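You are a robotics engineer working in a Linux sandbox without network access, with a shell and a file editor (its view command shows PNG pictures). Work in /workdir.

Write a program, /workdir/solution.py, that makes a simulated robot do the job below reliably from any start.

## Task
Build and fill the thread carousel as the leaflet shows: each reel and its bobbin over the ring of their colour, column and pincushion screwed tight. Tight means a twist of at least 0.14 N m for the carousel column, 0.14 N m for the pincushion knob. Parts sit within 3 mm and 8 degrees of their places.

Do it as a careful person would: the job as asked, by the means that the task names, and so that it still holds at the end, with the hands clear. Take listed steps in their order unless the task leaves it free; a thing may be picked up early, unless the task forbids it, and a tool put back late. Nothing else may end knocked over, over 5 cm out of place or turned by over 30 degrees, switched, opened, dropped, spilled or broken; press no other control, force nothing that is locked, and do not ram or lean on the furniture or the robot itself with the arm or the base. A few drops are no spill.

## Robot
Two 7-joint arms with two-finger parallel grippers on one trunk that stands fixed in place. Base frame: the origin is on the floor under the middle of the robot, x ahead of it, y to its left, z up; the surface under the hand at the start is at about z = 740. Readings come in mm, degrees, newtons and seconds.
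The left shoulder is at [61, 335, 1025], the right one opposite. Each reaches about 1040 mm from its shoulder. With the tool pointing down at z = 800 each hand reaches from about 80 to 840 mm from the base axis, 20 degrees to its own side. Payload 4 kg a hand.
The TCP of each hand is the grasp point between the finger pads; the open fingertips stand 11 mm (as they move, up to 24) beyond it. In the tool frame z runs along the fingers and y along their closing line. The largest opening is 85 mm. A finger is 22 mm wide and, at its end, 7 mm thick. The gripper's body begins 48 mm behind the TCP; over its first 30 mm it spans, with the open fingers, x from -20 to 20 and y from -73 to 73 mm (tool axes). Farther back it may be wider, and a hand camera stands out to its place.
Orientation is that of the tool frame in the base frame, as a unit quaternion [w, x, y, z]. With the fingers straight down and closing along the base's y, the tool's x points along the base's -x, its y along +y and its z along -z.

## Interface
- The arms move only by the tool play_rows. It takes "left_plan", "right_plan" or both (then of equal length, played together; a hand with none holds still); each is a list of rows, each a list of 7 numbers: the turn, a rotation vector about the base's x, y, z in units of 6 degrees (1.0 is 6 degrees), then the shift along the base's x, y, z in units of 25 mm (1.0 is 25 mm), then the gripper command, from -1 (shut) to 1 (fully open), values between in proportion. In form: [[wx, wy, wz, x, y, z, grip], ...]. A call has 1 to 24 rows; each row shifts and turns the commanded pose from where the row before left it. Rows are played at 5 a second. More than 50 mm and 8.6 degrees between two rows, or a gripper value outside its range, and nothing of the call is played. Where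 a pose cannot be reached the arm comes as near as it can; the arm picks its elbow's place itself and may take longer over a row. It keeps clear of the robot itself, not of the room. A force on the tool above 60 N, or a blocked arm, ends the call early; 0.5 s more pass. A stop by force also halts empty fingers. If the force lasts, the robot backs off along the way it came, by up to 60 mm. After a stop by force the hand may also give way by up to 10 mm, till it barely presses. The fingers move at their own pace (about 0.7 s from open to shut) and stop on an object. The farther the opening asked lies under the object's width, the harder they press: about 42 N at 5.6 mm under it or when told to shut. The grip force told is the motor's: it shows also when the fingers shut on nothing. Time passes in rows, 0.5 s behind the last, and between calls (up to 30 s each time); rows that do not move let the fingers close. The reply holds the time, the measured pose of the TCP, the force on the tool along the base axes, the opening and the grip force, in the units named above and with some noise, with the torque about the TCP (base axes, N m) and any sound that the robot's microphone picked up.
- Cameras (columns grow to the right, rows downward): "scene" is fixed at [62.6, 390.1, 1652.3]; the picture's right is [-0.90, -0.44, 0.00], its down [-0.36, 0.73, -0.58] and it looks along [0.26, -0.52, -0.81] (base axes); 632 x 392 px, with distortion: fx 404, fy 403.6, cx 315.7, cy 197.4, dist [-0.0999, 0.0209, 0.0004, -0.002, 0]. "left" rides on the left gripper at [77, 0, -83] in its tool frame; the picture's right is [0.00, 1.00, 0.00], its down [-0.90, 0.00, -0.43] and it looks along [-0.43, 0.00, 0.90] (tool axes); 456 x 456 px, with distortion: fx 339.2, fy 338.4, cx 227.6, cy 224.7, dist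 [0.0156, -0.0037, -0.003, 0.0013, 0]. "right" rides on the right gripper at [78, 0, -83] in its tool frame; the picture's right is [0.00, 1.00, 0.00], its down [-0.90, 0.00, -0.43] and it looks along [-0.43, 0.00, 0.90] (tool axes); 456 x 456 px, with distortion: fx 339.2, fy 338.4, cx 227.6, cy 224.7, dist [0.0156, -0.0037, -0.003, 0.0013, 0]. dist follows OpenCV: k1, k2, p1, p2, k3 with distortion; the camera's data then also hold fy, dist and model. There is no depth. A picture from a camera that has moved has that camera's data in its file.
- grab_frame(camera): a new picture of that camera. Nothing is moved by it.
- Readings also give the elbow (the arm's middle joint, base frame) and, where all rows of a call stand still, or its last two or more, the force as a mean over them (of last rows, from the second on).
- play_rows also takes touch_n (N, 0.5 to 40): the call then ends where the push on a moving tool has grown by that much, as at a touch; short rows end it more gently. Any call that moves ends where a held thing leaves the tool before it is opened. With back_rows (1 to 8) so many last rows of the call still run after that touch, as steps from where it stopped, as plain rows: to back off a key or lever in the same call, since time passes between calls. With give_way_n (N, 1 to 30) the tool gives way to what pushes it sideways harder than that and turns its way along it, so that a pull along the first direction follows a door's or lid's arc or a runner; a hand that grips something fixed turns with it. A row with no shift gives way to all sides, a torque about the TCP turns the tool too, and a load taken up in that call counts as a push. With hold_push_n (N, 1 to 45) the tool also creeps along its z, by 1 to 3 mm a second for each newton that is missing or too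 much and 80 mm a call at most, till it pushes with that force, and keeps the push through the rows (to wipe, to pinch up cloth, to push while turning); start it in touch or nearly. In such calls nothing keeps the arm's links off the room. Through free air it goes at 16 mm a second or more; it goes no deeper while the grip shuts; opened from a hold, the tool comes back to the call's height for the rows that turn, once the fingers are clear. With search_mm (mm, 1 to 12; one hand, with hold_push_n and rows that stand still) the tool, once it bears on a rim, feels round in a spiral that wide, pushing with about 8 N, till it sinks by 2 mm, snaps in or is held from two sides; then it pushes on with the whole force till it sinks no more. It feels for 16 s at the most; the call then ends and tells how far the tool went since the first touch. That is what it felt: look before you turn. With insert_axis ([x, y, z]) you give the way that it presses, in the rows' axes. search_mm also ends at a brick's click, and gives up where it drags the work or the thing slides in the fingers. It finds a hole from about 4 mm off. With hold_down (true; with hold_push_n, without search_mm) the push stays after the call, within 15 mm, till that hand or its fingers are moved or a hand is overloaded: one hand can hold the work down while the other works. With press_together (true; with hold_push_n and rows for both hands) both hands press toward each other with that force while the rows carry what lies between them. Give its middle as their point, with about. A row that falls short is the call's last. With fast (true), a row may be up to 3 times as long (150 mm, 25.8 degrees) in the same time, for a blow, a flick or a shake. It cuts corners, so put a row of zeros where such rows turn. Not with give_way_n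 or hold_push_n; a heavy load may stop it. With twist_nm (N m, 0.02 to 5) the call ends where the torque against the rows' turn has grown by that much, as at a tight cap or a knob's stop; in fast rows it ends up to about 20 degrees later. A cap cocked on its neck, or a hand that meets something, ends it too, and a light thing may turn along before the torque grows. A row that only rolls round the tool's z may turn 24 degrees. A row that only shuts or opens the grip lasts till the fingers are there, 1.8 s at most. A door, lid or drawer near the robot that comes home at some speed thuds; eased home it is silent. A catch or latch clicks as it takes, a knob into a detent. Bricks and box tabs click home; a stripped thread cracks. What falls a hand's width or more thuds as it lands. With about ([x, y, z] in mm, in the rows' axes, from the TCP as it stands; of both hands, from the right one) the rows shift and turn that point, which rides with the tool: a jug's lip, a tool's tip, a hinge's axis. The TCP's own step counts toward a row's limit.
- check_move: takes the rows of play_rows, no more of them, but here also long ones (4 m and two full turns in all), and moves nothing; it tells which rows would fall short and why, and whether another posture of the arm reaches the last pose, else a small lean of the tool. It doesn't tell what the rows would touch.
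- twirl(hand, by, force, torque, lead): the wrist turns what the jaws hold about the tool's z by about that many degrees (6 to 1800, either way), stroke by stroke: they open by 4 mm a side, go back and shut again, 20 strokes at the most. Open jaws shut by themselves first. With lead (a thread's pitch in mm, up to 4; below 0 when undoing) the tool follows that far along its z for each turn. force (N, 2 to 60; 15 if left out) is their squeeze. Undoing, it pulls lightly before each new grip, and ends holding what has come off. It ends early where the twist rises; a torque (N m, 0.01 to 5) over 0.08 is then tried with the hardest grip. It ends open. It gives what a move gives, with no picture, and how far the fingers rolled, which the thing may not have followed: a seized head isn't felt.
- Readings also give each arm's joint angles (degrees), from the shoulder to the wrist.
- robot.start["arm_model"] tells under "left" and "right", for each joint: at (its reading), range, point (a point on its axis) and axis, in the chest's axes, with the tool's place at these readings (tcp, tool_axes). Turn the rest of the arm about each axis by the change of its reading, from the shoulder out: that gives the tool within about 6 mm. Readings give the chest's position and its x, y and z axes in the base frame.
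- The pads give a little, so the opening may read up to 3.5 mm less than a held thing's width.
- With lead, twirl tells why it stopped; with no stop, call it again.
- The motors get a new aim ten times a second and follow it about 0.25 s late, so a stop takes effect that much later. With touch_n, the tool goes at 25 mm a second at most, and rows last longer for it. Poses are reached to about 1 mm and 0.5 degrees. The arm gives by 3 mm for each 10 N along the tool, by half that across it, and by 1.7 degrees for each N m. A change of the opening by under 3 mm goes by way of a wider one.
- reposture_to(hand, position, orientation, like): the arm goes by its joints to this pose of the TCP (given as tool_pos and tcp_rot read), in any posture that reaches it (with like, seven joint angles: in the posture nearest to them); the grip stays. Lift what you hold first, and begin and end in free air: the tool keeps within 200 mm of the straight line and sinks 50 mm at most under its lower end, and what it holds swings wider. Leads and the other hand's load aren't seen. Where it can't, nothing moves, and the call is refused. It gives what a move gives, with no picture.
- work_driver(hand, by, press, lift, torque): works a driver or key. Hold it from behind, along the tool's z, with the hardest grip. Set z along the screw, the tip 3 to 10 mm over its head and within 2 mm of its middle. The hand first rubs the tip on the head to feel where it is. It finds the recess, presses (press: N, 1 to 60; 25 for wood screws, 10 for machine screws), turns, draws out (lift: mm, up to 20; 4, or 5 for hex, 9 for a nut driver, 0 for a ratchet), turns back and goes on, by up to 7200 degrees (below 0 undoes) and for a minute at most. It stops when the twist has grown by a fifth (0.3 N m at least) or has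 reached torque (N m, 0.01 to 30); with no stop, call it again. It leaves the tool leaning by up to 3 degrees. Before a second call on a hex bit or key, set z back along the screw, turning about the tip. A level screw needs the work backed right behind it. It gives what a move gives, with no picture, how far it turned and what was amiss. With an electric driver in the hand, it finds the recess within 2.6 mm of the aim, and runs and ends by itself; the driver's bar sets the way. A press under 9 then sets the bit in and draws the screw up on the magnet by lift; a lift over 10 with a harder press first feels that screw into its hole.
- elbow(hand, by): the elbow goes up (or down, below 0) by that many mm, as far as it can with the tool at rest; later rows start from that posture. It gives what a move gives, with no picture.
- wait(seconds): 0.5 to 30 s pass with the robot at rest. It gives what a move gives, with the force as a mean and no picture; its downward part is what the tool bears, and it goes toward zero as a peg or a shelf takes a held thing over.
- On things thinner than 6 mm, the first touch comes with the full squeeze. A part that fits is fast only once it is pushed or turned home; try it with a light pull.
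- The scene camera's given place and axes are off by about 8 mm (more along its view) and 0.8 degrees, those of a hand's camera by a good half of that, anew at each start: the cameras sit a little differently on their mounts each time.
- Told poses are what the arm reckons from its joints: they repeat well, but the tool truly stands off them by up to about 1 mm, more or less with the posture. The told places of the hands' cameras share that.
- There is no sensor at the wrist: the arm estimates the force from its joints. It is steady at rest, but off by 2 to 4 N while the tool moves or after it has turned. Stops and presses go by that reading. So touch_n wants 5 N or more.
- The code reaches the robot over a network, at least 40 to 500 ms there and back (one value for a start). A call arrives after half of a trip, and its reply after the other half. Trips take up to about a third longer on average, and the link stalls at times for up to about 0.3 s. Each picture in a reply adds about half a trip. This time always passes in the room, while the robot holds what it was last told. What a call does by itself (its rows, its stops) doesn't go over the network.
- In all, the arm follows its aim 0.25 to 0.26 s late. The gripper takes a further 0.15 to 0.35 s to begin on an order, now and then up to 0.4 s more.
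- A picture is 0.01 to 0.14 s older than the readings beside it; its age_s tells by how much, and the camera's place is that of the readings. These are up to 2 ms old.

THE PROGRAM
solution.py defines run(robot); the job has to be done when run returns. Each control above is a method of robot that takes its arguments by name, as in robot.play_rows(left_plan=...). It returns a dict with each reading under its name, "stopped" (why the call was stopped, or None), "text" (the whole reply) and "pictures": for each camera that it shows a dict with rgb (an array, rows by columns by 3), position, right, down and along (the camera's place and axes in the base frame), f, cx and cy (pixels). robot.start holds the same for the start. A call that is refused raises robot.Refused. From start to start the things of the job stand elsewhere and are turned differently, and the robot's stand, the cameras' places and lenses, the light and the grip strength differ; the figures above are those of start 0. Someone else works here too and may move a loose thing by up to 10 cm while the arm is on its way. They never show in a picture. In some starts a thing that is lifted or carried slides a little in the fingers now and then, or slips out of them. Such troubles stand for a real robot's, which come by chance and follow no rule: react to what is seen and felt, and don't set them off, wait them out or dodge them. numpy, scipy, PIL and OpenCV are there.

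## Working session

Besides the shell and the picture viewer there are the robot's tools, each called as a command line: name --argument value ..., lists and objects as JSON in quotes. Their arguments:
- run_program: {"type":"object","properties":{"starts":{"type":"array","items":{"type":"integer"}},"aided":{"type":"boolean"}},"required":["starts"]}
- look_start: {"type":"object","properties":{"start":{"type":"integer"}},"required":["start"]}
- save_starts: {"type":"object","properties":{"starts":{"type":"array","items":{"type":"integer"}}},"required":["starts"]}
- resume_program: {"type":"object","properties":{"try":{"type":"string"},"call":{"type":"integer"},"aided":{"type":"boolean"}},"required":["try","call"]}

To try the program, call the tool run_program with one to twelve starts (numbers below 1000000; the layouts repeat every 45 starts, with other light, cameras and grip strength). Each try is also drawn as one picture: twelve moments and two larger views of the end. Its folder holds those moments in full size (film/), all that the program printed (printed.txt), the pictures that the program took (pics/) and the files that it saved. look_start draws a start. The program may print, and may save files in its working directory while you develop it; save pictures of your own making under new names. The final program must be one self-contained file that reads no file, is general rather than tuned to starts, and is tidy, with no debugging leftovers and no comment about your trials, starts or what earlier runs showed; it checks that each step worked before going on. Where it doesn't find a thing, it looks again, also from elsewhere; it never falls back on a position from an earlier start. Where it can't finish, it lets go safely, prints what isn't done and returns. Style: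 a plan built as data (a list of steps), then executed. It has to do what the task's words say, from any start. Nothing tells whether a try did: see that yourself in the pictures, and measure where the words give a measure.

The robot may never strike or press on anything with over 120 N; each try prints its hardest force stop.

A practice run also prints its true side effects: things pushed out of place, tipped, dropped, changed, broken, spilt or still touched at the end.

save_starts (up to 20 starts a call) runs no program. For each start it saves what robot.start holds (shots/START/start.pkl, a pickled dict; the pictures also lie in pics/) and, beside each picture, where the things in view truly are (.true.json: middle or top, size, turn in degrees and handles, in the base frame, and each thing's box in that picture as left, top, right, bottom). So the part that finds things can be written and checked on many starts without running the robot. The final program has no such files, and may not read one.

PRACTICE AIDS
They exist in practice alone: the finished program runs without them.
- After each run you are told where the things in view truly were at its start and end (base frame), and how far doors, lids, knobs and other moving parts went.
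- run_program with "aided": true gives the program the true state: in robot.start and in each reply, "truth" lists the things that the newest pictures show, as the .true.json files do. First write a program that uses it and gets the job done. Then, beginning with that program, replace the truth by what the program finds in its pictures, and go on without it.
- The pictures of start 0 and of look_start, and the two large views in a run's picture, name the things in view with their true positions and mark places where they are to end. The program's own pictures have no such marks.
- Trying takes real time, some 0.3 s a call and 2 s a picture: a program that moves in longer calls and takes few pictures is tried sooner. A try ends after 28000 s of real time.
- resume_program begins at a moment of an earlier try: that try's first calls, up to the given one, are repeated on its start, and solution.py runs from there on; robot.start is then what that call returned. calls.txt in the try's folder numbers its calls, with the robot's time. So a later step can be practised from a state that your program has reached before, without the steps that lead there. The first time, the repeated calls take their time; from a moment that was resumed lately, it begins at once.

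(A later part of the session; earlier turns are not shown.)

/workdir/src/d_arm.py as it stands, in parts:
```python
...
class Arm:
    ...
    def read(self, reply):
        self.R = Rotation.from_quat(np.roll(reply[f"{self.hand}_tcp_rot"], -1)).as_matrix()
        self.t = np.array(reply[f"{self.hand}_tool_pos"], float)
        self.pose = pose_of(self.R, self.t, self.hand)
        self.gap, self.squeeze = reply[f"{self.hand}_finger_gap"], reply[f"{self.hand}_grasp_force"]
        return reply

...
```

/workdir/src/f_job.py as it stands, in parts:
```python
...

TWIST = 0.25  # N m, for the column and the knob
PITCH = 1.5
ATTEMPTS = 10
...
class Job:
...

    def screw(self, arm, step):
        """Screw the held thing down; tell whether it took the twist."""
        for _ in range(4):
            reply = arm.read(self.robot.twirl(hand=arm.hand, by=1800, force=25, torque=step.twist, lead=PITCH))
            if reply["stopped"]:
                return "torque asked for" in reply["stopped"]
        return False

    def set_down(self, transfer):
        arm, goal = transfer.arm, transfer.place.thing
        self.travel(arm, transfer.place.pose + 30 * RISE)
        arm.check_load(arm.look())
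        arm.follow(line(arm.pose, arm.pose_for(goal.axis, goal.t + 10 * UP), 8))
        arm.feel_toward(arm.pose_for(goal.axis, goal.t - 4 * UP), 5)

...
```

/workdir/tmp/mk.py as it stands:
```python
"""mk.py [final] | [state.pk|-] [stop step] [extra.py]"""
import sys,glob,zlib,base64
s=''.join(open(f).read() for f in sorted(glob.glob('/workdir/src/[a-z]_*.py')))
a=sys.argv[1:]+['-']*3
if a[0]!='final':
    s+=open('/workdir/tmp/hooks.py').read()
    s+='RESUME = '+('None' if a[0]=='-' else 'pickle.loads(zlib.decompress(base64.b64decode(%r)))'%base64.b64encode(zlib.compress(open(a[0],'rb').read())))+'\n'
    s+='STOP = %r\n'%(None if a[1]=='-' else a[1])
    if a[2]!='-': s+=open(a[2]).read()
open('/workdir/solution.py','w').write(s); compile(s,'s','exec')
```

View /workdir/runs/017_start0/film.png

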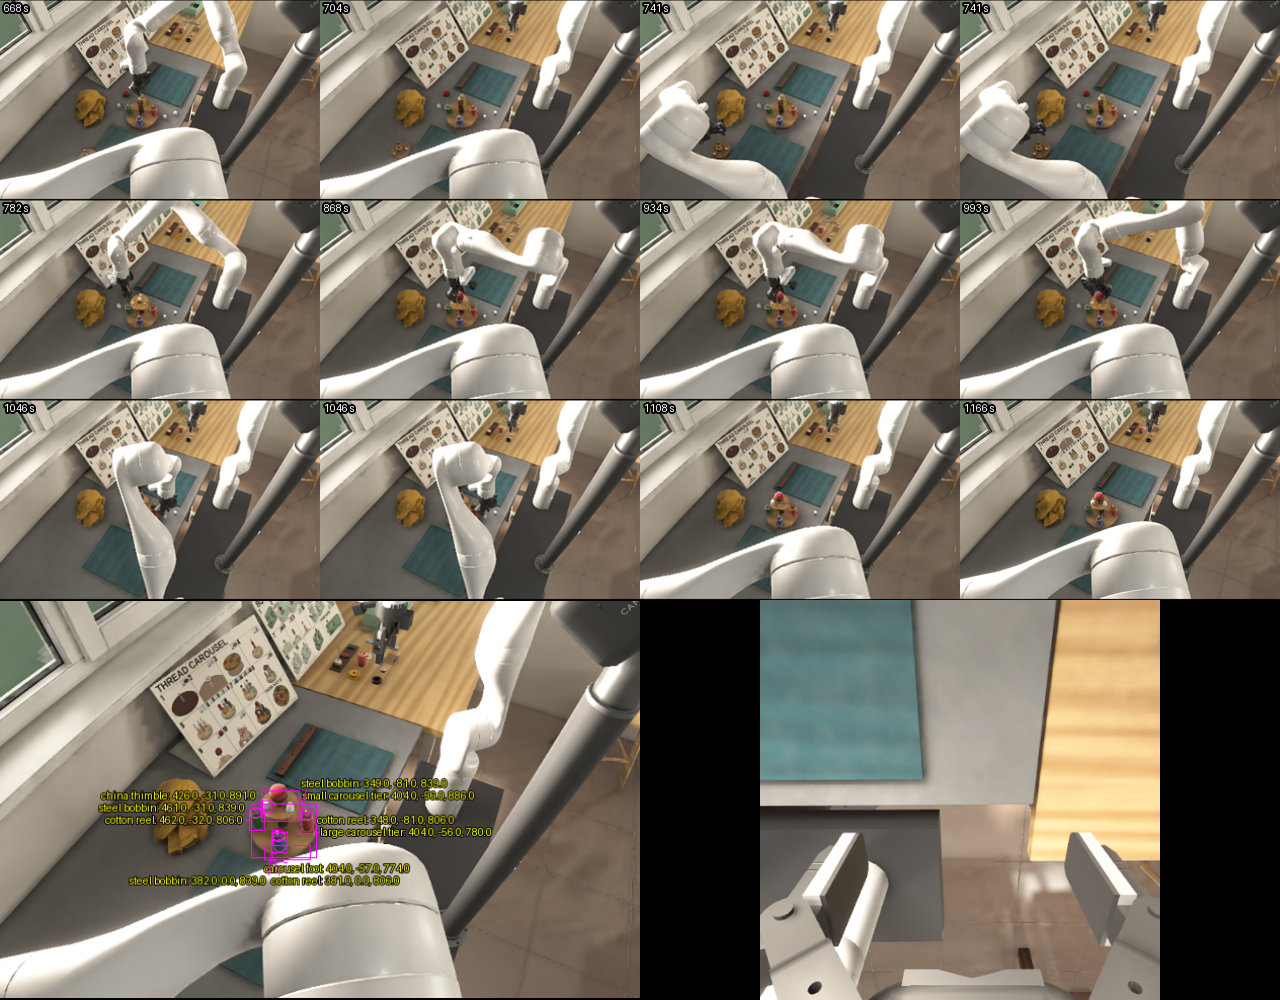

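```bash
cd /workdir && grep -n '' runs/017_start0/log.txt | sed -n 24,200p | cut -c1-250
```

```text
24:  choose (<knob [ 557.1 -146.6  740. ] tilt 0.0 s 0.00>, knob) -> ([right cost 0.2 pick [ 557.1 -146.6  769.5    0.    -0.    -0. ] 0.0 place [405.1 -55.5 931.6   0.   -0.    0. ] 0.1], True)  cpu 0.2
25:    #1 768s play_ l  n14 [330.6, 502.0, 1039.6] F [0.4, 0.3, 1.5] Tz -0.04 g 33.9 0.1  
26:    #2 770s repos l  n0 [330.3, 502.2, 1040.5] F [0.2, -0.6, 0.5] Tz -0.16 g 33.9 0.0  
27:    #4 774s play_ r  n12 [556.7, -147.3, 834.6] F [0.5, -1.1, -1.1] Tz -0.04 g 28.1 0.0  
28:    #5 775s play_ r  n1 [556.7, -147.6, 834.9] F [-0.3, -0.4, -0.2] Tz -0.03 g 85.3 0.2  
29:  update (<knob [ 556.8 -146.6  740. ] tilt 0.0 s 1.00>, knob, (v6), 14) -> None  cpu 0.3
30:  choose (<knob [ 556.8 -146.6  740. ] tilt 0.0 s 1.00>, knob, right) -> ([right cost 0.4 pick [ 556.8 -146.6  769.5    0.    -0.    60. ] 0.1 place [405.1 -55.5 931.6   0.   -0.   60. ] 0.1], True)  cpu 0.0
31:    #8 777s play_ r  n2 [556.3, -146.7, 821.1] F [-0.4, -0.8, -0.2] Tz 0.07 g 85.3 0.0  
32:  update (<knob [ 556.7 -146.7  740. ] tilt 0.0 s 1.07>, knob, (v6, v9), 5) -> None  cpu 0.4
33:  choose (<knob [ 556.7 -146.7  740. ] tilt 0.0 s 1.07>, knob, right) -> ([right cost 0.2 pick [ 556.7 -146.7  769.5    0.    -0.    60. ] 0.1 place [405.1 -55.5 931.6   0.   -0.   60. ] 0.0], True)  cpu 0.0
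34:    #10 779s play_ r  n1 [557.0, -146.6, 821.4] F [-0.7, -0.6, -0.1] Tz 0.08 g 48.1 0.1  
35:    #11 780s play_ r  n2 [556.2, -146.3, 807.4] F [0.3, -0.8, -0.4] Tz 0.03 g 48.1 0.0  
36:    #12 782s play_ r {'touch_n': 7} n8 [556.9, -146.2, 769.9] F [-0.3, 1.1, 1.1] Tz 0.01 g 48.1 0.1  
37:    #13 783s play_ r  n1 [556.9, -146.3, 769.9] F [-0.5, 1.0, 1.1] Tz 0.01 g 39.7 28.7  
38:  grip (<knob [ 556.7 -146.7  740. ] tilt 0.0 s 1.07>, [right cost 0.2 pick [ 556.7 -146.7  769.5    0.    -0.    60. ] 0.1 place [405.1 -55.5 931.6   0.   -0.   60. ] 0.0]) -> None <knob [-0.4 -0.  29.9] tilt 179.9 s 1.07> cpu 0.0
39:    #14 785s play_ r {'touch_n': 14} n5 [558.2, -145.9, 791.1] F [-0.8, 0.1, -2.3] Tz -0.03 g 39.7 25.0  
40:    #16 787s play_ r  n10 [404.3, -56.1, 1005.0] F [2.0, 1.2, -0.9] Tz 0.07 g 39.7 25.2  
41:    #19 790s play_ r  n8 [404.9, -55.6, 1005.8] F [0.5, -0.7, -0.6] Tz -0.08 g 39.7 25.6  
42:  check_load (v20) -> None <knob [ 0.4  0.  29.8] tilt 178.0 s 0.92>[ -2.    0.  -57.3] cpu 0.1
43:  follow_carousel ((v17, v20), knob) -> True <small tier [404.7 -56.2 869.1] tilt 0.2 s 0.90>[-0.1 -0.2] spin 23.4 cpu 0.2
44:    #21 792s play_ r  n6 [404.8, -55.4, 949.1] F [0.6, -0.4, -0.8] Tz 0.04 g 39.7 25.3  
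45:    #22 793s play_ r {'touch_n': 6} n3 [405.1, -55.5, 942.4] F [0.4, -0.6, 0.0] Tz -0.12 g 39.1 24.6 stopped in row 3 (right hand): TOUCH 
46:    #23 796s play_ r {'hold_push_n': 8, 'insert_axis': [0, 0, -1]} n10 [404.3, -55.5, 939.0] F [-1.6, -1.8, 7.9] Tz -0.1 g 39.1 23.9  
47:  insert (right, knob) -> True off [-0.5  0.2  7.1] cpu 0.0
48:    #24 868s twirl r {'by': 1800, 'force': 25, 'torque': 0.25, 'lead': 1.5} n0 [403.7, -56.4, 937.5] F [-2.2, -2.8, -1.6] Tz 0.27 g 58.3 0.0  ['fingers rolled: 960.0', 'strokes: 6']
49:    #25 934s twirl r {'by': 1800, 'force': 25, 'torque': 0.25, 'lead': 1.5} n0 [404.5, -56.5, 936.3] F [-2.6, -3.5, -1.6] Tz 0.22 g 58.3 0.0  ['fingers rolled: 720.0', 'strokes: 5']
50:    #26 993s twirl r {'by': 1800, 'force': 25, 'torque': 0.25, 'lead': 1.5} n0 [404.1, -55.7, 935.5] F [-0.5, -1.1, 0.5] Tz -0.15 g 58.9 0.1 the twist at the wrist rose to the torque asked for ['fingers rolled: 476.0', 'strokes: 5']
51:  screw (right, knob) -> True  cpu 0.4
52:    #27 994s play_ r  n1 [404.1, -55.7, 935.5] F [-0.1, -1.4, 0.5] Tz -0.13 g 48.1 0.0  
53:    #28 996s play_ r  n6 [403.4, -56.5, 987.4] F [0.7, -0.9, -1.2] Tz -0.13 g 48.1 0.1  
54:  follow_carousel ((v29), knob) -> True <small tier [404.1 -56.4 869.1] tilt 0.2 s 0.78>[-0.1 -0.2] spin 23.7 cpu 0.1
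55:  is_seated (right, <knob [403.8 -57.4 903.2] tilt 1.0 s 0.83>, knob) -> True  cpu 0.2
56:== first thimble after call 29 at 996s
57:  choose (<thimble [547.5 -57.6 740. ] tilt 0.0 s 0.00>, first thimble) -> ([left cost 2.3 pick [554.1 -57.6 767.4  -0.    7.   -0. ] 0.1 place [420.1 -92.3 904.5   6.1   3.5 -60. ] 1.2], True)  cpu 2.0
58:    #30 1002s play_ r  n12 [331.1, -502.8, 1039.2] F [0.4, -0.7, -0.2] Tz -0.19 g 48.1 0.0  
59:    #31 1008s repos r  n0 [330.1, -502.8, 1039.5] F [0.7, -0.6, -0.1] Tz -0.13 g 48.1 0.1  
60:    #33 1012s play_ l  n21 [544.7, -53.5, 818.9] F [1.5, -2.9, 1.5] Tz -0.11 g 33.9 0.1  
61:    #34 1014s play_ l  n1 [544.4, -53.0, 818.3] F [0.8, -2.3, 0.3] Tz 0.0 g 85.3 0.1  
62:  update (<thimble [548.2 -56.7 740. ] tilt 0.0 s 1.00>, first thimble, (v35), 14) -> None  cpu 0.2
63:  choose (<thimble [548.2 -56.7 740. ] tilt 0.0 s 1.00>, first thimble, left) -> ([left cost 1.9 pick [551.5 -62.4 767.4   6.1   3.5 -60. ] 0.1 place [420.1 -92.3 904.5   6.1   3.5 -60. ] 0.9], True)  cpu 1.1
64:    #37 1016s play_ l  n3 [551.9, -62.7, 810.5] F [0.4, -2.4, -0.4] Tz -0.16 g 85.3 0.1  
65:  update (<thimble [548.3 -56.8 740. ] tilt 0.0 s 1.03>, first thimble, (v35, v38), 5) -> None  cpu 0.3
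66:  choose (<thimble [548.3 -56.8 740. ] tilt 0.0 s 1.03>, first thimble, left) -> ([left cost 1.8 pick [551.6 -62.5 767.4   6.1   3.5 -60. ] 0.0 place [420.1 -92.3 904.5   6.1   3.5 -60. ] 0.8], True)  cpu 0.9
67:    #39 1019s play_ l  n1 [552.2, -62.3, 810.6] F [0.5, -2.4, -0.4] Tz -0.21 g 26.7 0.1  
68:    #40 1020s play_ l  n2 [551.3, -62.1, 796.1] F [1.2, -2.2, 0.4] Tz -0.01 g 26.7 0.1  
69:    #41 1022s play_ l {'touch_n': 7} n6 [551.1, -62.8, 767.1] F [-0.6, 0.8, 0.1] Tz -0.07 g 26.7 0.2  
70:    #42 1024s play_ l  n1 [551.6, -62.4, 767.5] F [0.6, 0.5, -0.7] Tz -0.11 g 19.1 33.8  
71:  grip (<thimble [548.3 -56.8 740. ] tilt 0.0 s 1.03>, [left cost 1.8 pick [551.6 -62.5 767.4   6.1   3.5 -60. ] 0.0 place [420.1 -92.3 904.5   6.1   3.5 -60. ] 0.8]) -> None <thimble [-3.   0.  28.1] tilt 172.8 s 1.03> cpu 0.0
72:    #43 1025s play_ l {'touch_n': 14} n5 [551.8, -63.1, 788.1] F [-1.6, 1.0, -0.9] Tz 0.03 g 19.1 32.9  
73:    #45 1029s play_ l  n18 [422.8, -87.3, 953.1] F [-1.3, 0.4, 0.9] Tz 0.17 g 19.1 32.7  
74:    #48 1033s play_ l  n13 [420.2, -92.5, 953.4] F [-1.3, -0.9, 0.8] Tz -0.15 g 19.1 33.3  
75:  check_load (v49) -> None <thimble [-3.6 -0.1 28.6] tilt 172.8 s 0.77>[ -7.2  -0.3 -56.8] cpu 0.1
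76:  follow_carousel ((v46, v49), first thimble) -> True <small tier [404.9 -54.9 869.2] tilt 0.4 s 0.86>[-0.2 -0.3] spin 23.3 cpu 0.2
77:    #50 1034s play_ l  n3 [418.6, -92.0, 925.5] F [-0.7, -0.5, 1.0] Tz 0.12 g 19.1 32.5  
78:    #51 1036s play_ l {'touch_n': 6} n3 [419.6, -92.6, 914.1] F [-0.9, -0.7, -0.1] Tz 0.14 g 19.1 32.4  
79:    #52 1037s play_ l {'touch_n': 6} n3 [419.0, -92.1, 905.5] F [-0.9, 2.0, 3.3] Tz -0.09 g 19.1 33.3  
80:  insert (left, first thimble) -> True off [-0.5  0.   0.6] cpu 0.0
81:    #53 1038s play_ l  n1 [418.9, -92.0, 905.5] F [-0.1, 0.8, -1.4] Tz -0.1 g 27.3 0.1  
82:    #54 1040s play_ l  n5 [419.0, -91.9, 945.5] F [-0.1, 0.8, -1.2] Tz -0.38 g 27.3 0.0  
83:  follow_carousel ((v55), first thimble) -> True <small tier [404.8 -55.  869.2] tilt 0.5 s 0.78>[-0.2 -0.4] spin 23.3 cpu 0.1
84:  is_seated (left, <thimble [415.3 -85.2 877.4] tilt 0.3 s 1.03>, first thimble) -> True  cpu 0.2
85:== second thimble after call 55 at 1040s
86:  choose (<thimble [ 297.2 -103.2  740. ] tilt 0.0 s 0.00>, second thimble) -> ([left cost 2.3 pick [ 295.5 -109.5  767.4    6.8   -1.8 -105. ] 0.5 place [432.  -26.7 904.9  -4.9   4.9  45. ] 0.9], True)  cpu 3.1
87:    #57 1046s play_ l  n12 [292.3, -101.1, 818.8] F [-0.8, 1.2, 0.3] Tz -0.09 g 27.3 0.1  
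88:    #58 1048s play_ l  n1 [292.1, -101.0, 818.8] F [-0.4, 2.0, 0.3] Tz -0.13 g 85.3 0.0  
89:  update (<thimble [ 297.7 -102.3  740. ] tilt 0.0 s 0.95>, second thimble, (v59), 14) -> None  cpu 0.2
90:  choose (<thimble [ 297.7 -102.3  740. ] tilt 0.0 s 0.95>, second thimble, left) -> ([left cost 2.2 pick [ 291.3 -100.6  767.4   -1.8   -6.8  -15. ] 0.2 place [ 432.   -26.7  904.9   -4.9    4.9 -135. ] 1.0], True)  cpu 1.7
91:    #61 1051s play_ l  n2 [291.6, -101.0, 810.8] F [0.9, 1.7, 0.6] Tz -0.36 g 85.3 0.1  
92:  update (<thimble [ 297.6 -102.3  740. ] tilt 0.0 s 1.01>, second thimble, (v59, v62), 5) -> None  cpu 0.3
93:  choose (<thimble [ 297.6 -102.3  740. ] tilt 0.0 s 1.01>, second thimble, left) -> ([left cost 2.1 pick [ 291.2 -100.6  767.4   -1.8   -6.8  -15. ] 0.2 place [ 432.   -26.7  904.9   -4.9    4.9 -135. ] 1.0], True)  cpu 1.7
94:    #63 1055s play_ l  n1 [291.5, -100.8, 810.8] F [0.8, 1.3, 0.2] Tz -0.32 g 26.7 0.1  
95:    #64 1056s play_ l  n2 [290.9, -99.9, 795.8] F [-1.1, 1.7, 0.5] Tz -0.23 g 26.7 0.0  
96:    #65 1058s play_ l {'touch_n': 7} n6 [291.3, -100.6, 767.9] F [1.7, -0.1, -1.7] Tz -0.08 g 26.7 0.0  
97:    #66 1059s play_ l  n1 [291.8, -101.3, 767.7] F [0.9, 0.9, -0.6] Tz -0.08 g 19.1 31.0  
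98:  grip (<thimble [ 297.6 -102.3  740. ] tilt 0.0 s 1.01>, [left cost 2.1 pick [ 291.2 -100.6  767.4   -1.8   -6.8  -15. ] 0.2 place [ 432.   -26.7  904.9   -4.9    4.9 -135. ] 1.0]) -> None <thimble [ 2.3 -0.  28.2] tilt 172.7 s 1.01> cpu 0.0
99:    #67 1060s play_ l {'touch_n': 14} n5 [292.0, -101.1, 788.1] F [-0.3, -0.8, -0.6] Tz -0.06 g 19.1 31.3  
100:    #69 1065s play_ l  n19 [425.8, -24.9, 954.1] F [1.4, -1.6, -0.8] Tz 0.21 g 19.1 31.4  
101:    #72 1068s play_ l  n13 [431.7, -26.7, 953.7] F [1.0, -3.7, -3.0] Tz -0.1 g 19.1 32.0  
102:  check_load (v73) -> None <thimble [ 1.8  0.  28.6] tilt 172.9 s 0.77>[  7.    0.3 -56.9] cpu 0.1
103:  follow_carousel ((v70, v73), second thimble) -> True <small tier [405.5 -55.4 869.2] tilt 0.4 s 0.93>[-0.2 -0.3] spin 23.4 cpu 0.2
104:    #74 1070s play_ l  n3 [430.5, -27.1, 927.0] F [-0.4, -4.2, -3.9] Tz 0.17 g 19.1 31.0  
105:    #75 1071s play_ l {'touch_n': 6} n3 [430.9, -27.4, 915.1] F [0.3, 0.5, 0.2] Tz -0.08 g 19.1 30.8  
106:    #76 1072s play_ l {'touch_n': 6} n3 [431.0, -27.2, 906.0] F [1.3, -0.5, 1.1] Tz -0.11 g 19.1 31.3 stopped in row 3 (left hand): TOUCH 
107:  insert (left, second thimble) -> True off [ 0.4 -0.3  0.4] cpu 0.0
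108:    #77 1074s play_ l  n1 [430.7, -26.6, 905.9] F [0.8, 0.4, 0.7] Tz -0.05 g 27.3 0.0  
109:    #78 1075s play_ l  n5 [430.6, -26.9, 948.4] F [0.5, -0.2, 0.8] Tz -0.3 g 27.3 0.0  
110:  follow_carousel ((v79), second thimble) -> True <small tier [405.5 -55.5 869.2] tilt 0.3 s 0.75>[-0.2 -0.2] spin 23.6 cpu 0.1
111:  is_seated (left, <thimble [425.7 -32.1 881.8] tilt 0.8 s 0.81>, second thimble) -> False  cpu 0.2
112:  choose (<thimble [425.7 -32.1 881.8] tilt 0.8 s 0.81>, second thimble) -> ([right cost 2.7 pick [433.1 -24.8 908.7  -5.2   5.7  45. ] 0.5 place [433.9 -23.6 904.3  -4.9   4.9  45. ] 0.3], True)  cpu 7.8
113:    #80 1088s play_ l  n22 [329.9, 503.9, 1039.9] F [0.0, 4.1, 3.8] Tz 0.03 g 27.3 0.0  
114:    #81 1089s repos l  n0 [330.2, 502.8, 1039.6] F [-0.3, 2.9, 4.2] Tz -0.01 g 26.7 0.1  
115:    #83 1093s play_ r  n14 [431.1, -20.2, 960.8] F [-0.4, 0.7, 0.8] Tz -0.24 g 48.1 0.1  
116:    #84 1094s play_ r  n1 [430.9, -20.4, 960.5] F [0.0, 0.1, -0.8] Tz -0.2 g 84.7 0.0  
117:  update (<thimble [425.4 -31.2 877.2] tilt 0.0 s 1.04>, second thimble, (v85), 14) -> None  cpu 0.7
118:  choose (<thimble [425.4 -31.2 877.2] tilt 0.0 s 1.04>, second thimble, right) -> ([right cost 2.8 pick [432.5 -24.1 904.2  -5.    4.9  45. ] 0.5 place [433.9 -23.6 904.3  -4.9   4.9  45. ] 0.4], True)  cpu 2.4
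119:    #87 1100s play_ r  n11 [432.2, -23.6, 946.9] F [0.7, -0.8, -0.5] Tz -0.17 g 84.7 0.0  
120:  update (<thimble [425.3 -31.2 877.2] tilt 0.0 s 1.08>, second thimble, (v85, v88), 5) -> None  cpu 1.0
121:  choose (<thimble [425.3 -31.2 877.2] tilt 0.0 s 1.08>, second thimble, right) -> ([right cost 2.0 pick [432.4 -24.1 904.2  -5.    4.9  45. ] 0.1 place [433.9 -23.6 904.3  -4.9   4.9  45. ] 0.0], True)  cpu 1.8
122:== third thimble after call 88 at 1100s
123:  choose (<thimble [ 257.2 -149.1  740. ] tilt 0.0 s 0.00>, third thimble) -> ([left cost 1.9 pick [ 250.8 -147.4  767.4   -1.8   -6.8  -15. ] 0.3 place [367.  -47.8 904.5  -1.8  -6.8 -15. ] 0.6], True)  cpu 1.0
124:    #89 1108s play_ r  n15 [330.4, -501.9, 1040.2] F [0.5, 0.3, 0.1] Tz -0.11 g 84.7 0.0  
125:    #90 1110s repos r  n0 [329.6, -502.4, 1040.3] F [0.0, -0.1, -0.2] Tz -0.14 g 84.7 0.1  
126:    #92 1114s play_ l  n17 [256.4, -144.0, 818.8] F [1.3, 1.9, 2.6] Tz -0.1 g 26.7 0.1  
127:    #93 1116s play_ l  n1 [256.9, -143.5, 818.6] F [0.4, 2.8, 2.2] Tz -0.11 g 85.3 0.1  
128:  update (<thimble [ 258.2 -147.9  740. ] tilt 0.0 s 0.92>, third thimble, (v94), 14) -> None  cpu 0.2
129:  choose (<thimble [ 258.2 -147.9  740. ] tilt 0.0 s 0.92>, third thimble, left) -> ([left cost 2.0 pick [ 256.5 -141.6  767.4   -6.8   -1.8  -75. ] 0.1 place [367.  -47.8 904.5  -1.8  -6.8 -15. ] 0.9], True)  cpu 0.8
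130:    #96 1118s play_ l  n3 [256.1, -141.8, 810.7] F [-0.5, 1.2, 2.1] Tz -0.09 g 85.3 0.0  
131:  update (<thimble [ 258.2 -148.   740. ] tilt 0.0 s 0.98>, third thimble, (v94, v97), 5) -> None  cpu 0.3
132:  choose (<thimble [ 258.2 -148.   740. ] tilt 0.0 s 0.98>, third thimble, left) -> ([left cost 1.9 pick [ 256.5 -141.6  767.4   -6.8   -1.8  -75. ] 0.0 place [367.  -47.8 904.5  -1.8  -6.8 -15. ] 0.9], True)  cpu 0.9
133:    #98 1121s play_ l  n1 [256.1, -141.8, 810.6] F [-0.2, 1.2, 2.3] Tz -0.04 g 26.7 0.1  
134:    #99 1122s play_ l  n2 [257.0, -141.6, 795.9] F [0.9, 1.9, 2.5] Tz -0.01 g 26.7 0.0  
135:    #100 1124s play_ l {'touch_n': 7} n6 [256.5, -141.5, 768.2] F [-2.0, 0.5, 0.6] Tz 0.08 g 26.7 0.0  
136:    #101 1125s play_ l  n1 [256.4, -141.5, 768.1] F [-2.4, 0.7, 1.1] Tz 0.07 g 18.8 30.9  
137:  grip (<thimble [ 258.2 -148.   740. ] tilt 0.0 s 0.98>, [left cost 1.9 pick [ 256.5 -141.6  767.4   -6.8   -1.8  -75. ] 0.0 place [367.  -47.8 904.5  -1.8  -6.8 -15. ] 0.9]) -> None <thimble [ 3.1 -0.  28.7] tilt 172.8 s 0.98> cpu 0.0
138:    #102 1126s play_ l {'touch_n': 14} n5 [256.7, -141.4, 788.6] F [1.0, 0.2, -0.1] Tz -0.29 g 18.8 30.5  
139:    #104 1130s play_ l  n15 [370.9, -43.5, 953.6] F [0.9, -0.5, -1.2] Tz -0.03 g 18.8 31.1  
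140:    #107 1133s play_ l  n13 [366.6, -48.1, 953.7] F [0.9, 1.0, 0.2] Tz 0.06 g 18.8 30.5  
141:  check_load (v108) -> None <thimble [ 3.1 -0.  28.9] tilt 171.9 s 0.87>[  8.1  -0.3 -56.7] cpu 0.1
142:  follow_carousel ((v105, v108), third thimble) -> True <small tier [405.1 -55.5 869.2] tilt 0.4 s 0.90>[-0.2 -0.3] spin 23.5 cpu 0.2
143:    #109 1135s play_ l  n3 [366.5, -47.2, 926.5] F [0.9, 0.8, -0.2] Tz 0.04 g 18.8 30.0  
144:    #110 1136s play_ l {'touch_n': 6} n3 [365.9, -47.9, 914.2] F [-0.5, -0.2, 0.0] Tz 0.07 g 18.8 31.3  
145:    #111 1138s play_ l {'touch_n': 6} n3 [365.7, -47.8, 905.9] F [1.0, 0.8, 0.1] Tz -0.06 g 18.8 30.3 stopped in row 3 (left hand): TOUCH 
146:  insert (left, third thimble) -> True off [-0.2 -0.   0.6] cpu 0.0
147:    #112 1139s play_ l  n1 [366.1, -47.4, 906.0] F [0.8, 0.2, 0.5] Tz -0.06 g 26.7 0.1  
148:    #113 1140s play_ l  n5 [366.0, -48.4, 947.8] F [0.3, -0.5, -0.1] Tz -0.29 g 26.7 0.1  
149:  follow_carousel ((v114), third thimble) -> True <small tier [405.3 -55.9 869.3] tilt 0.3 s 0.76>[-0.2 -0.2] spin 23.0 cpu 0.1
150:  is_seated (left, <thimble [373.6 -49.8 878.7] tilt 0.7 s 0.83>, third thimble) -> True  cpu 0.2
151:    #115 1146s play_ l  n17 [330.1, 502.4, 1039.7] F [-0.2, -0.2, 0.1] Tz -0.27 g 26.7 0.1  
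152:    #116 1148s repos l  n0 [330.3, 502.1, 1039.9] F [0.7, -0.1, -0.6] Tz -0.29 g 26.7 0.1  
153:    #118 1152s play_ r  n11 [422.0, -86.5, 996.2] F [-0.5, -0.9, 0.1] Tz -0.03 g 84.7 0.0  
154:    #121 1156s play_ r  n14 [432.1, -33.0, 996.6] F [-0.6, -0.3, 0.5] Tz -0.26 g 84.7 0.1  
155:    #124 1160s play_ r  n14 [378.5, -32.2, 995.8] F [-1.1, -3.0, -1.0] Tz 0.09 g 84.7 0.1  
156:  follow_carousel ((v119, v122, v125), third thimble) -> True <small tier [404.5 -56.6 869.3] tilt 0.3 s 0.92>[-0.2 -0.2] spin 23.3 cpu 0.3
157:  review ((washer, large tier, column, green peg, blue peg, red peg, yellow peg, green reel, blue reel, red reel, yellow reel, green bobbin, blue bobbin, red bobbin, yellow bobbin, small tier, knob, first thimble, second thimble, third thimble)) 
158:    #126 1165s play_ r  n19 [328.9, -503.9, 1039.6] F [0.4, 0.5, 0.7] Tz -0.1 g 84.7 0.1  
159:    #127 1166s repos r  n0 [330.1, -502.9, 1039.9] F [0.7, -0.3, 0.9] Tz -0.12 g 84.7 0.2  
```

```bash
cd /workdir && cat runs/014_start0/printed.txt | cut -c1-260 | head -40; cat runs/014_start0/log.txt | grep '#' | cut -c1-260 | head -30; ls tmp/*.py; sed -n 490,497p runs/017_start0/calls.txt
```

```text
    #1 273s twirl r {'by': 120, 'force': 20, 'torque': 0.14, 'lead': 1.5} n0 [403.0, -56.8, 884.5] F [-1.7, -1.3, -1.7] Tz -0.11 g 38.0 0.2 the twist at the wrist rose to the torque asked for ['fingers rolled: 1.0', 'strokes: 2']
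    #2 285s twirl r {'by': 120, 'force': 20, 'torque': 0.2, 'lead': 1.5} n0 [403.1, -56.4, 884.5] F [-1.3, -1.0, -1.7] Tz -0.08 g 38.0 0.1 the twist at the wrist rose to the torque asked for ['fingers rolled: 2.0', 'strokes: 2']
    #3 296s twirl r {'by': 120, 'force': 20, 'torque': 0.3, 'lead': 1.5} n0 [403.1, -56.4, 884.8] F [-1.2, -2.2, -2.3] Tz 0.1 g 38.0 0.1 the twist at the wrist rose to the torque asked for ['fingers rolled: 2.0', 'strokes: 2']
    #4 309s twirl r {'by': 120, 'force': 20, 'torque': 0.45, 'lead': 1.5} n0 [403.3, -56.2, 884.8] F [-1.1, -1.7, -1.8] Tz 0.07 g 38.3 0.1 the twist at the wrist rose to the torque asked for ['fingers rolled: 1.0', 'strokes: 2']
    #5 326s twirl r {'by': 120, 'force': 20, 'torque': 0.7, 'lead': 1.5} n0 [404.3, -56.6, 885.9] F [-2.8, -2.3, -2.2] Tz 0.31 g 38.0 0.0  ['fingers rolled: 120.0', 'strokes: 2']
tmp/cal.py
tmp/core.py
tmp/dev.py
tmp/e1.py
tmp/e2.py
tmp/e3.py
tmp/e4.py
tmp/e5.py
tmp/e6.py
tmp/e7.py
tmp/geo.py
tmp/hooks.py
tmp/lib0.py
tmp/lib1.py
tmp/mk.py
tmp/mo.py
tmp/mont.py
tmp/pad.py
tmp/pad2.py
tmp/prof.py
tmp/t1.py
tmp/t2.py
tmp/t3.py
tmp/t4.py
tmp/tab.py
tmp/tab2.py
tmp/tier.py
tmp/v.py
tmp/v1.py
tmp/v2.py
tmp/v3.py
tmp/v4.py
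tmp/v5.py
tmp/v6.py
tmp/x1.py
490 795.8 s play_rows
491 868.0 s twirl
492 934.5 s twirl
493 993.2 s twirl
494 994.5 s play_rows
495 996.3 s play_rows
496 996.4 s grab_frame
497 1001.7 s play_rows
```

```bash
cd /workdir && cat > solution.py <<'E'
def run(robot):
    for tq in (0.25,0.35,0.45,0.6):
        r=robot.twirl(hand='right',by=60,force=25,torque=tq,lead=1.25)
        p=robot.grab_frame(camera='scene')
        print(tq,r['stopped'],r.get('fingers rolled'),r.get('strokes'),[x for x in r['text'].split('\n') if 'sound' in x],[(t['name'][:9],t['yaw'],t['foot_top_z']) for t in p['truth'] if 'foot' in t['name'] or 'knob' in t['name']])
E
```

```text
(no output)
```

resume_program --try "017_start0" --call 493 --aided true

```text
start 0: the program ran to its end; ended at 1048 s after 8 calls; force stops 0; side effects: none; picture: runs/018_start0/film.png
truly, at the start (base frame, mm): carousel foot middle [404.0, -57.0, 774.0], turned -179.0 degrees; nylon bearing washer middle [245.0, -86.0, 742.0], turned 61.0 degrees; large carousel tier middle [291.0, 152.0, 764.0], turned 22.0 degrees; small carousel tier middle [523.0, 255.0, 765.0], turned 169.0 degrees; wooden reel peg middle [509.0, -233.0, 791.0], turned -90.0 degrees; cotton reel middle [327.0, -501.0, 767.0], turned -86.0 degrees; steel bobbin middle [477.0, -320.0, 755.0], turned 92.0 degrees; wooden reel peg middle [509.0, -293.0, 791.0], turned -90.0 degrees; cotton reel middle [294.0, -226.0, 776.0], turned 126.0 degrees; steel bobbin middle [474.0, -373.0, 755.0], turned -62.0 degrees; wooden reel peg middle [509.0, -353.0, 791.0], turned -90.0 degrees; cotton reel middle [228.0, -459.0, 767.0], turned 48.0 degrees; steel bobbin middle [571.0, 3.0, 746.0], turned -107.0 degrees; wooden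 reel peg middle [509.0, -413.0, 791.0], turned -90.0 degrees; cotton reel middle [443.0, -172.0, 767.0], turned 51.0 degrees; steel bobbin middle [470.0, -241.0, 755.0], turned -88.0 degrees
truly, at the end (base frame, mm): carousel foot middle [404.0, -57.0, 774.0], turned 180.0 degrees; large carousel tier middle [404.0, -56.0, 780.0], turned 23.0 degrees; small carousel tier middle [404.0, -56.0, 886.0], turned 139.0 degrees; wooden reel peg middle [462.0, -32.0, 810.0], turned -72.0 degrees; cotton reel middle [348.0, -80.0, 806.0], turned 35.0 degrees; steel bobbin middle [349.0, -80.0, 839.0], turned 91.0 degrees; wooden reel peg middle [381.0, 1.0, 810.0], turned -54.0 degrees; cotton reel middle [428.0, -114.0, 806.0], turned 125.0 degrees; steel bobbin middle [429.0, -115.0, 839.0], turned -78.0 degrees; wooden reel peg middle [348.0, -80.0, 810.0], turned -89.0 degrees; cotton reel middle [462.0, -32.0, 806.0], turned 78.0 degrees; steel bobbin middle [461.0, -32.0, 839.0], turned -108.0 degrees; wooden reel peg middle [428.0, -114.0, 810.0], turned -76.0 degrees; cotton reel middle [381.0, 0.0, 806.0], turned 36.0 degrees; steel bobbin middle [382.0, 1.0, 839.0], turned -88.0 degrees; china thimble middle [297.0, -103.0, 752.0], turned 139.0 degrees
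0.25 the twist at the wrist rose to the torque asked for 2.0 2 [] [('carousel ', -180.0, [740.0, 808.0])]
0.35 the twist at the wrist rose to the torque asked for 2.0 2 [] [('carousel ', -180.0, [740.0, 808.0])]
0.45 the twist at the wrist rose to the torque asked for 19.0 2 [] [('carousel ', 180.0, [740.0, 808.0])]
0.6 the twist at the wrist rose to the torque asked for 22.0 2 [] [('carousel ', 180.0, [740.0, 808.0])]
```

```bash
cd /workdir && python3 - <<'E'
p='src/f_job.py'; s=open(p).read()
s=s.replace('TWIST = 0.25 ','TWIST = 0.28 ').replace('PITCH = 1.5','PITCH = 1.25')
old=s[s.index('    def screw(self'):s.index('    def set_down')]
new='''    def screw(self, arm, step):
        """Screw the held thing down; tell whether it stood up to the twist, also when tried once more."""
        for _ in range(7):
            reply = arm.read(self.robot.twirl(hand=arm.hand, by=1800, force=25, torque=step.twist, lead=PITCH))
            if "torque asked for" in (reply["stopped"] or "") and abs(reply["fingers rolled"]) < 30:
                return True
        return False

'''
s=s.replace(old,new)
open(p,'w').write(s)
E
python3 tmp/mk.py
```

```text
(no output)
```

run_program --starts '[2,3,7,9]' --aided true

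```text
start 2: the program ran to its end; ended at 1354 s after 773 calls; force stops 0; side effects: none; picture: runs/019_start2/film.png
truly, at the start (base frame, mm): carousel foot middle [570.0, 18.0, 774.0], turned 105.0 degrees; nylon bearing washer middle [401.0, -42.0, 742.0], turned -9.0 degrees; large carousel tier middle [473.0, 262.0, 764.0], turned -86.0 degrees; small carousel tier middle [515.0, 461.0, 756.0], turned -23.0 degrees; wooden reel peg middle [659.0, -133.0, 791.0], turned -90.0 degrees; cotton reel middle [734.0, -88.0, 767.0], turned -64.0 degrees; steel bobbin middle [582.0, -423.0, 746.0], turned -36.0 degrees; wooden reel peg middle [659.0, -193.0, 791.0], turned -90.0 degrees; cotton reel middle [719.0, 67.0, 767.0], turned 20.0 degrees; steel bobbin middle [382.0, -128.0, 746.0], turned -130.0 degrees; wooden reel peg middle [659.0, -253.0, 791.0], turned -90.0 degrees; cotton reel middle [636.0, -396.0, 767.0], turned 80.0 degrees; steel bobbin middle [630.0, 157.0, 755.0], turned 34.0 degrees; wooden reel peg middle [659.0, -313.0, 791.0], turned -90.0 degrees; cotton reel middle [502.0, -391.0, 755.0], turned -179.0 degrees; steel bobbin middle [726.0, -402.0, 746.0], turned -115.0 degrees
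truly, at the end (base frame, mm): large carousel tier middle [570.0, 18.0, 780.0], turned -81.0 degrees; wooden reel peg middle [580.0, -42.0, 810.0], turned -90.0 degrees; cotton reel middle [561.0, 79.0, 806.0], turned -125.0 degrees; steel bobbin middle [582.0, -423.0, 746.0], turned -36.0 degrees; wooden reel peg middle [631.0, 28.0, 810.0], turned -93.0 degrees; cotton reel middle [509.0, 9.0, 806.0], turned 35.0 degrees; steel bobbin middle [382.0, -128.0, 746.0], turned -130.0 degrees; cotton reel middle [580.0, -43.0, 806.0], turned -160.0 degrees; steel bobbin middle [581.0, -42.0, 839.0], turned 35.0 degrees; wooden reel peg middle [508.0, 9.0, 810.0], turned -85.0 degrees; cotton reel middle [631.0, 29.0, 806.0], turned -108.0 degrees; steel bobbin middle [726.0, -402.0, 746.0], turned -115.0 degrees; china thimble middle [362.0, -180.0, 752.0], turned 176.0 degrees; china thimble middle [724.0, -296.0, 749.0], turned 79.0 degrees; china thimble middle [369.0, -340.0, 749.0], turned -83.0 degrees; carousel column middle [570.0, 18.0, 855.0], turned -85.0 degrees
washer: the washer is not where it was
large tier: the large tier slipped out of the fingers
green reel: the green peg is not where it was
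green bobbin: the green peg is not where it was
green bobbin: the green peg is not where it was
green bobbin: the green peg is not where it was
green bobbin: the green peg is not where it was
green bobbin: the green peg is not where it was
green bobbin: the green peg is not where it was
green bobbin: the green peg is not where it was
green bobbin: the green peg is not where it was
green bobbin: the green peg is not where it was
Stopped: the green bobbin could not be fitted.
Not done: green bobbin, blue bobbin, red bobbin, yellow bobbin, small tier, knob, first thimble, second thimble, third thimble

start 3: the program ran to its end; ended at 530 s after 191 calls; force stops 0; side effects: none; picture: runs/019_start3/film.png
truly, at the start (base frame, mm): carousel foot middle [463.0, 20.0, 774.0], turned -95.0 degrees; nylon bearing washer middle [606.0, -260.0, 748.0], turned 57.0 degrees; large carousel tier middle [345.0, 356.0, 764.0], turned -154.0 degrees; small carousel tier middle [549.0, 413.0, 762.0], turned 63.0 degrees; wooden reel peg middle [559.0, -133.0, 791.0], turned -90.0 degrees; cotton reel middle [460.0, -163.0, 776.0], turned -176.0 degrees; steel bobbin middle [302.0, -115.0, 755.0], turned 94.0 degrees; wooden reel peg middle [559.0, -193.0, 791.0], turned -90.0 degrees; cotton reel middle [360.0, -316.0, 776.0], turned -138.0 degrees; steel bobbin middle [482.0, -399.0, 746.0], turned -104.0 degrees; wooden reel peg middle [559.0, -253.0, 791.0], turned -90.0 degrees; cotton reel middle [288.0, -372.0, 767.0], turned -51.0 degrees; steel bobbin middle [279.0, 21.0, 746.0], turned 145.0 degrees; wooden reel peg middle [559.0, -313.0, 791.0], turned -90.0 degrees; cotton reel middle [370.0, -239.0, 776.0], turned 124.0 degrees; steel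 bobbin middle [466.0, -295.0, 755.0], turned 153.0 degrees
truly, at the end (base frame, mm): large carousel tier middle [464.0, 20.0, 780.0], turned -168.0 degrees; small carousel tier middle [549.0, 413.0, 762.0], turned 63.0 degrees; wooden reel peg middle [340.0, 1.0, 743.0], turned 117.0 degrees; cotton reel middle [460.0, -163.0, 776.0], turned -176.0 degrees; steel bobbin middle [302.0, -115.0, 755.0], turned 94.0 degrees; cotton reel middle [360.0, -316.0, 776.0], turned -138.0 degrees; cotton reel middle [288.0, -372.0, 767.0], turned -51.0 degrees; steel bobbin middle [279.0, 21.0, 746.0], turned 145.0 degrees; cotton reel middle [370.0, -239.0, 776.0], turned 124.0 degrees; steel bobbin middle [466.0, -295.0, 755.0], turned 153.0 degrees; china thimble middle [317.0, 186.0, 761.0], turned -165.0 degrees; china thimble middle [505.0, -112.0, 761.0], turned -60.0 degrees; carousel column middle [463.0, 20.0, 855.0], turned -90.0 degrees; pincushion knob middle [605.0, 242.0, 760.0], turned -98.0 degrees; black bobbin basket middle [472.0, -656.0, 747.0], turned -90.0 degrees; tier board middle [440.0, 267.0, 744.0], turned -90.0 degrees
green peg: the peg is not where it was
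green peg: there is no way to take the peg
green peg: there is no way to take the peg
green peg: there is no way to take the peg
green peg: there is no way to take the peg
green peg: there is no way to take the peg
green peg: there is no way to take the peg
green peg: there is no way to take the peg
green peg: there is no way to take the peg
Stopped: the green peg could not be fitted.
Not done: green peg, blue peg, red peg, yellow peg, green reel, blue reel, red reel, yellow reel, green bobbin, blue bobbin, red bobbin, yellow bobbin, small tier, knob, first thimble, second thimble, third thimble

start 7: the program ran to its end; ended at 1223 s after 595 calls; force stops 0; side effects: none; picture: runs/019_start7/film.png
truly, at the start (base frame, mm): carousel foot middle [478.0, 25.0, 774.0], turned -88.0 degrees; nylon bearing washer middle [641.0, -228.0, 742.0], turned -21.0 degrees; large carousel tier middle [362.0, 320.0, 764.0], turned 68.0 degrees; small carousel tier middle [539.0, 395.0, 765.0], turned -20.0 degrees; wooden reel peg middle [559.0, -133.0, 791.0], turned -90.0 degrees; cotton reel middle [407.0, -235.0, 776.0], turned -177.0 degrees; steel bobbin middle [521.0, -138.0, 755.0], turned -24.0 degrees; wooden reel peg middle [559.0, -193.0, 791.0], turned -90.0 degrees; cotton reel middle [627.0, 36.0, 767.0], turned -121.0 degrees; steel bobbin middle [363.0, -82.0, 750.0], turned 177.0 degrees; wooden reel peg middle [559.0, -253.0, 791.0], turned -90.0 degrees; cotton reel middle [355.0, -40.0, 767.0], turned 50.0 degrees; steel bobbin middle [366.0, -317.0, 755.0], turned -138.0 degrees; wooden reel peg middle [559.0, -313.0, 791.0], turned -90.0 degrees; cotton reel middle [337.0, -394.0, 767.0], turned -6.0 degrees; steel bobbin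 middle [275.0, -158.0, 746.0], turned -68.0 degrees
truly, at the end (base frame, mm): carousel foot middle [479.0, 25.0, 774.0], turned -89.0 degrees; large carousel tier middle [478.0, 25.0, 780.0], turned 73.0 degrees; small carousel tier middle [479.0, 25.0, 886.0], turned -48.0 degrees; wooden reel peg middle [496.0, 84.0, 810.0], turned -92.0 degrees; cotton reel middle [460.0, -33.0, 806.0], turned 140.0 degrees; steel bobbin middle [460.0, -33.0, 839.0], turned -9.0 degrees; wooden reel peg middle [419.0, 44.0, 810.0], turned -86.0 degrees; cotton reel middle [536.0, 7.0, 806.0], turned -89.0 degrees; steel bobbin middle [536.0, 8.0, 839.0], turned 172.0 degrees; cotton reel middle [497.0, 83.0, 806.0], turned 52.0 degrees; steel bobbin middle [496.0, 83.0, 839.0], turned -138.0 degrees; wooden reel peg middle [537.0, 7.0, 810.0], turned -88.0 degrees; cotton reel middle [419.0, 44.0, 806.0], turned 72.0 degrees; steel bobbin middle [420.0, 45.0, 839.0], turned -66.0 degrees; china thimble middle [455.0, 4.0, 891.0], turned -36.0 degrees; china thimble middle [472.0, 57.0, 891.0], turned 0.0 degrees
knob: the knob is not where it was
The carousel is built and filled.

start 9: the program ran to its end; ended at 1458 s after 860 calls; force stops 0; side effects: tc cushion on the floor; picture: runs/019_start9/film.png
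truly, at the start (base frame, mm): carousel foot middle [631.0, 93.0, 774.0], turned -93.0 degrees; nylon bearing washer middle [482.0, 96.0, 742.0], turned 131.0 degrees; large carousel tier middle [513.0, 345.0, 764.0], turned 63.0 degrees; small carousel tier middle [709.0, 427.0, 765.0], turned 91.0 degrees; wooden reel peg middle [709.0, -83.0, 791.0], turned -90.0 degrees; cotton reel middle [775.0, -156.0, 767.0], turned 127.0 degrees; steel bobbin middle [518.0, -241.0, 755.0], turned -133.0 degrees; wooden reel peg middle [709.0, -143.0, 791.0], turned -90.0 degrees; cotton reel middle [696.0, -12.0, 755.0], turned 174.0 degrees; steel bobbin middle [602.0, -210.0, 755.0], turned 40.0 degrees; wooden reel peg middle [709.0, -203.0, 791.0], turned -90.0 degrees; cotton reel middle [438.0, -17.0, 767.0], turned 12.0 degrees; steel bobbin middle [511.0, -32.0, 750.0], turned -1.0 degrees; wooden reel peg middle [709.0, -263.0, 791.0], turned -90.0 degrees; cotton reel middle [618.0, -261.0, 776.0], turned 105.0 degrees; steel bobbin middle [501.0, -305.0, 751.0], turned 121.0 degrees
truly, at the end (base frame, mm): carousel foot middle [631.0, 93.0, 774.0], turned -93.0 degrees; large carousel tier middle [631.0, 93.0, 780.0], turned 66.0 degrees; small carousel tier middle [631.0, 94.0, 886.0], turned 65.0 degrees; cotton reel middle [606.0, 35.0, 806.0], turned 159.0 degrees; steel bobbin middle [607.0, 36.0, 839.0], turned -88.0 degrees; cotton reel middle [687.0, 67.0, 806.0], turned -50.0 degrees; steel bobbin middle [689.0, 68.0, 839.0], turned 40.0 degrees; cotton reel middle [575.0, 119.0, 806.0], turned 61.0 degrees; steel bobbin middle [575.0, 120.0, 839.0], turned -140.0 degrees; china thimble middle [614.0, -372.0, 752.0], turned 44.0 degrees; carousel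 column middle [631.0, 93.0, 855.0], turned -88.0 degrees; black bobbin basket middle [622.0, -606.0, 747.0], turned -90.0 degrees; tier board middle [596.0, 323.0, 744.0], turned -88.0 degrees; plastic bobbin middle [622.0, -671.0, 746.0], turned -90.0 degrees
washer: the washer is not where it was
knob: the knob is not where it was
knob: the knob is not to be found
knob: the knob is not to be found
knob: the knob is not to be found
knob: the knob is not to be found
knob: the knob is not to be found
knob: the knob is not to be found
knob: the knob is not to be found
Stopped: the knob could not be fitted.
Not done: knob, first thimble, second thimble, third thimble
```

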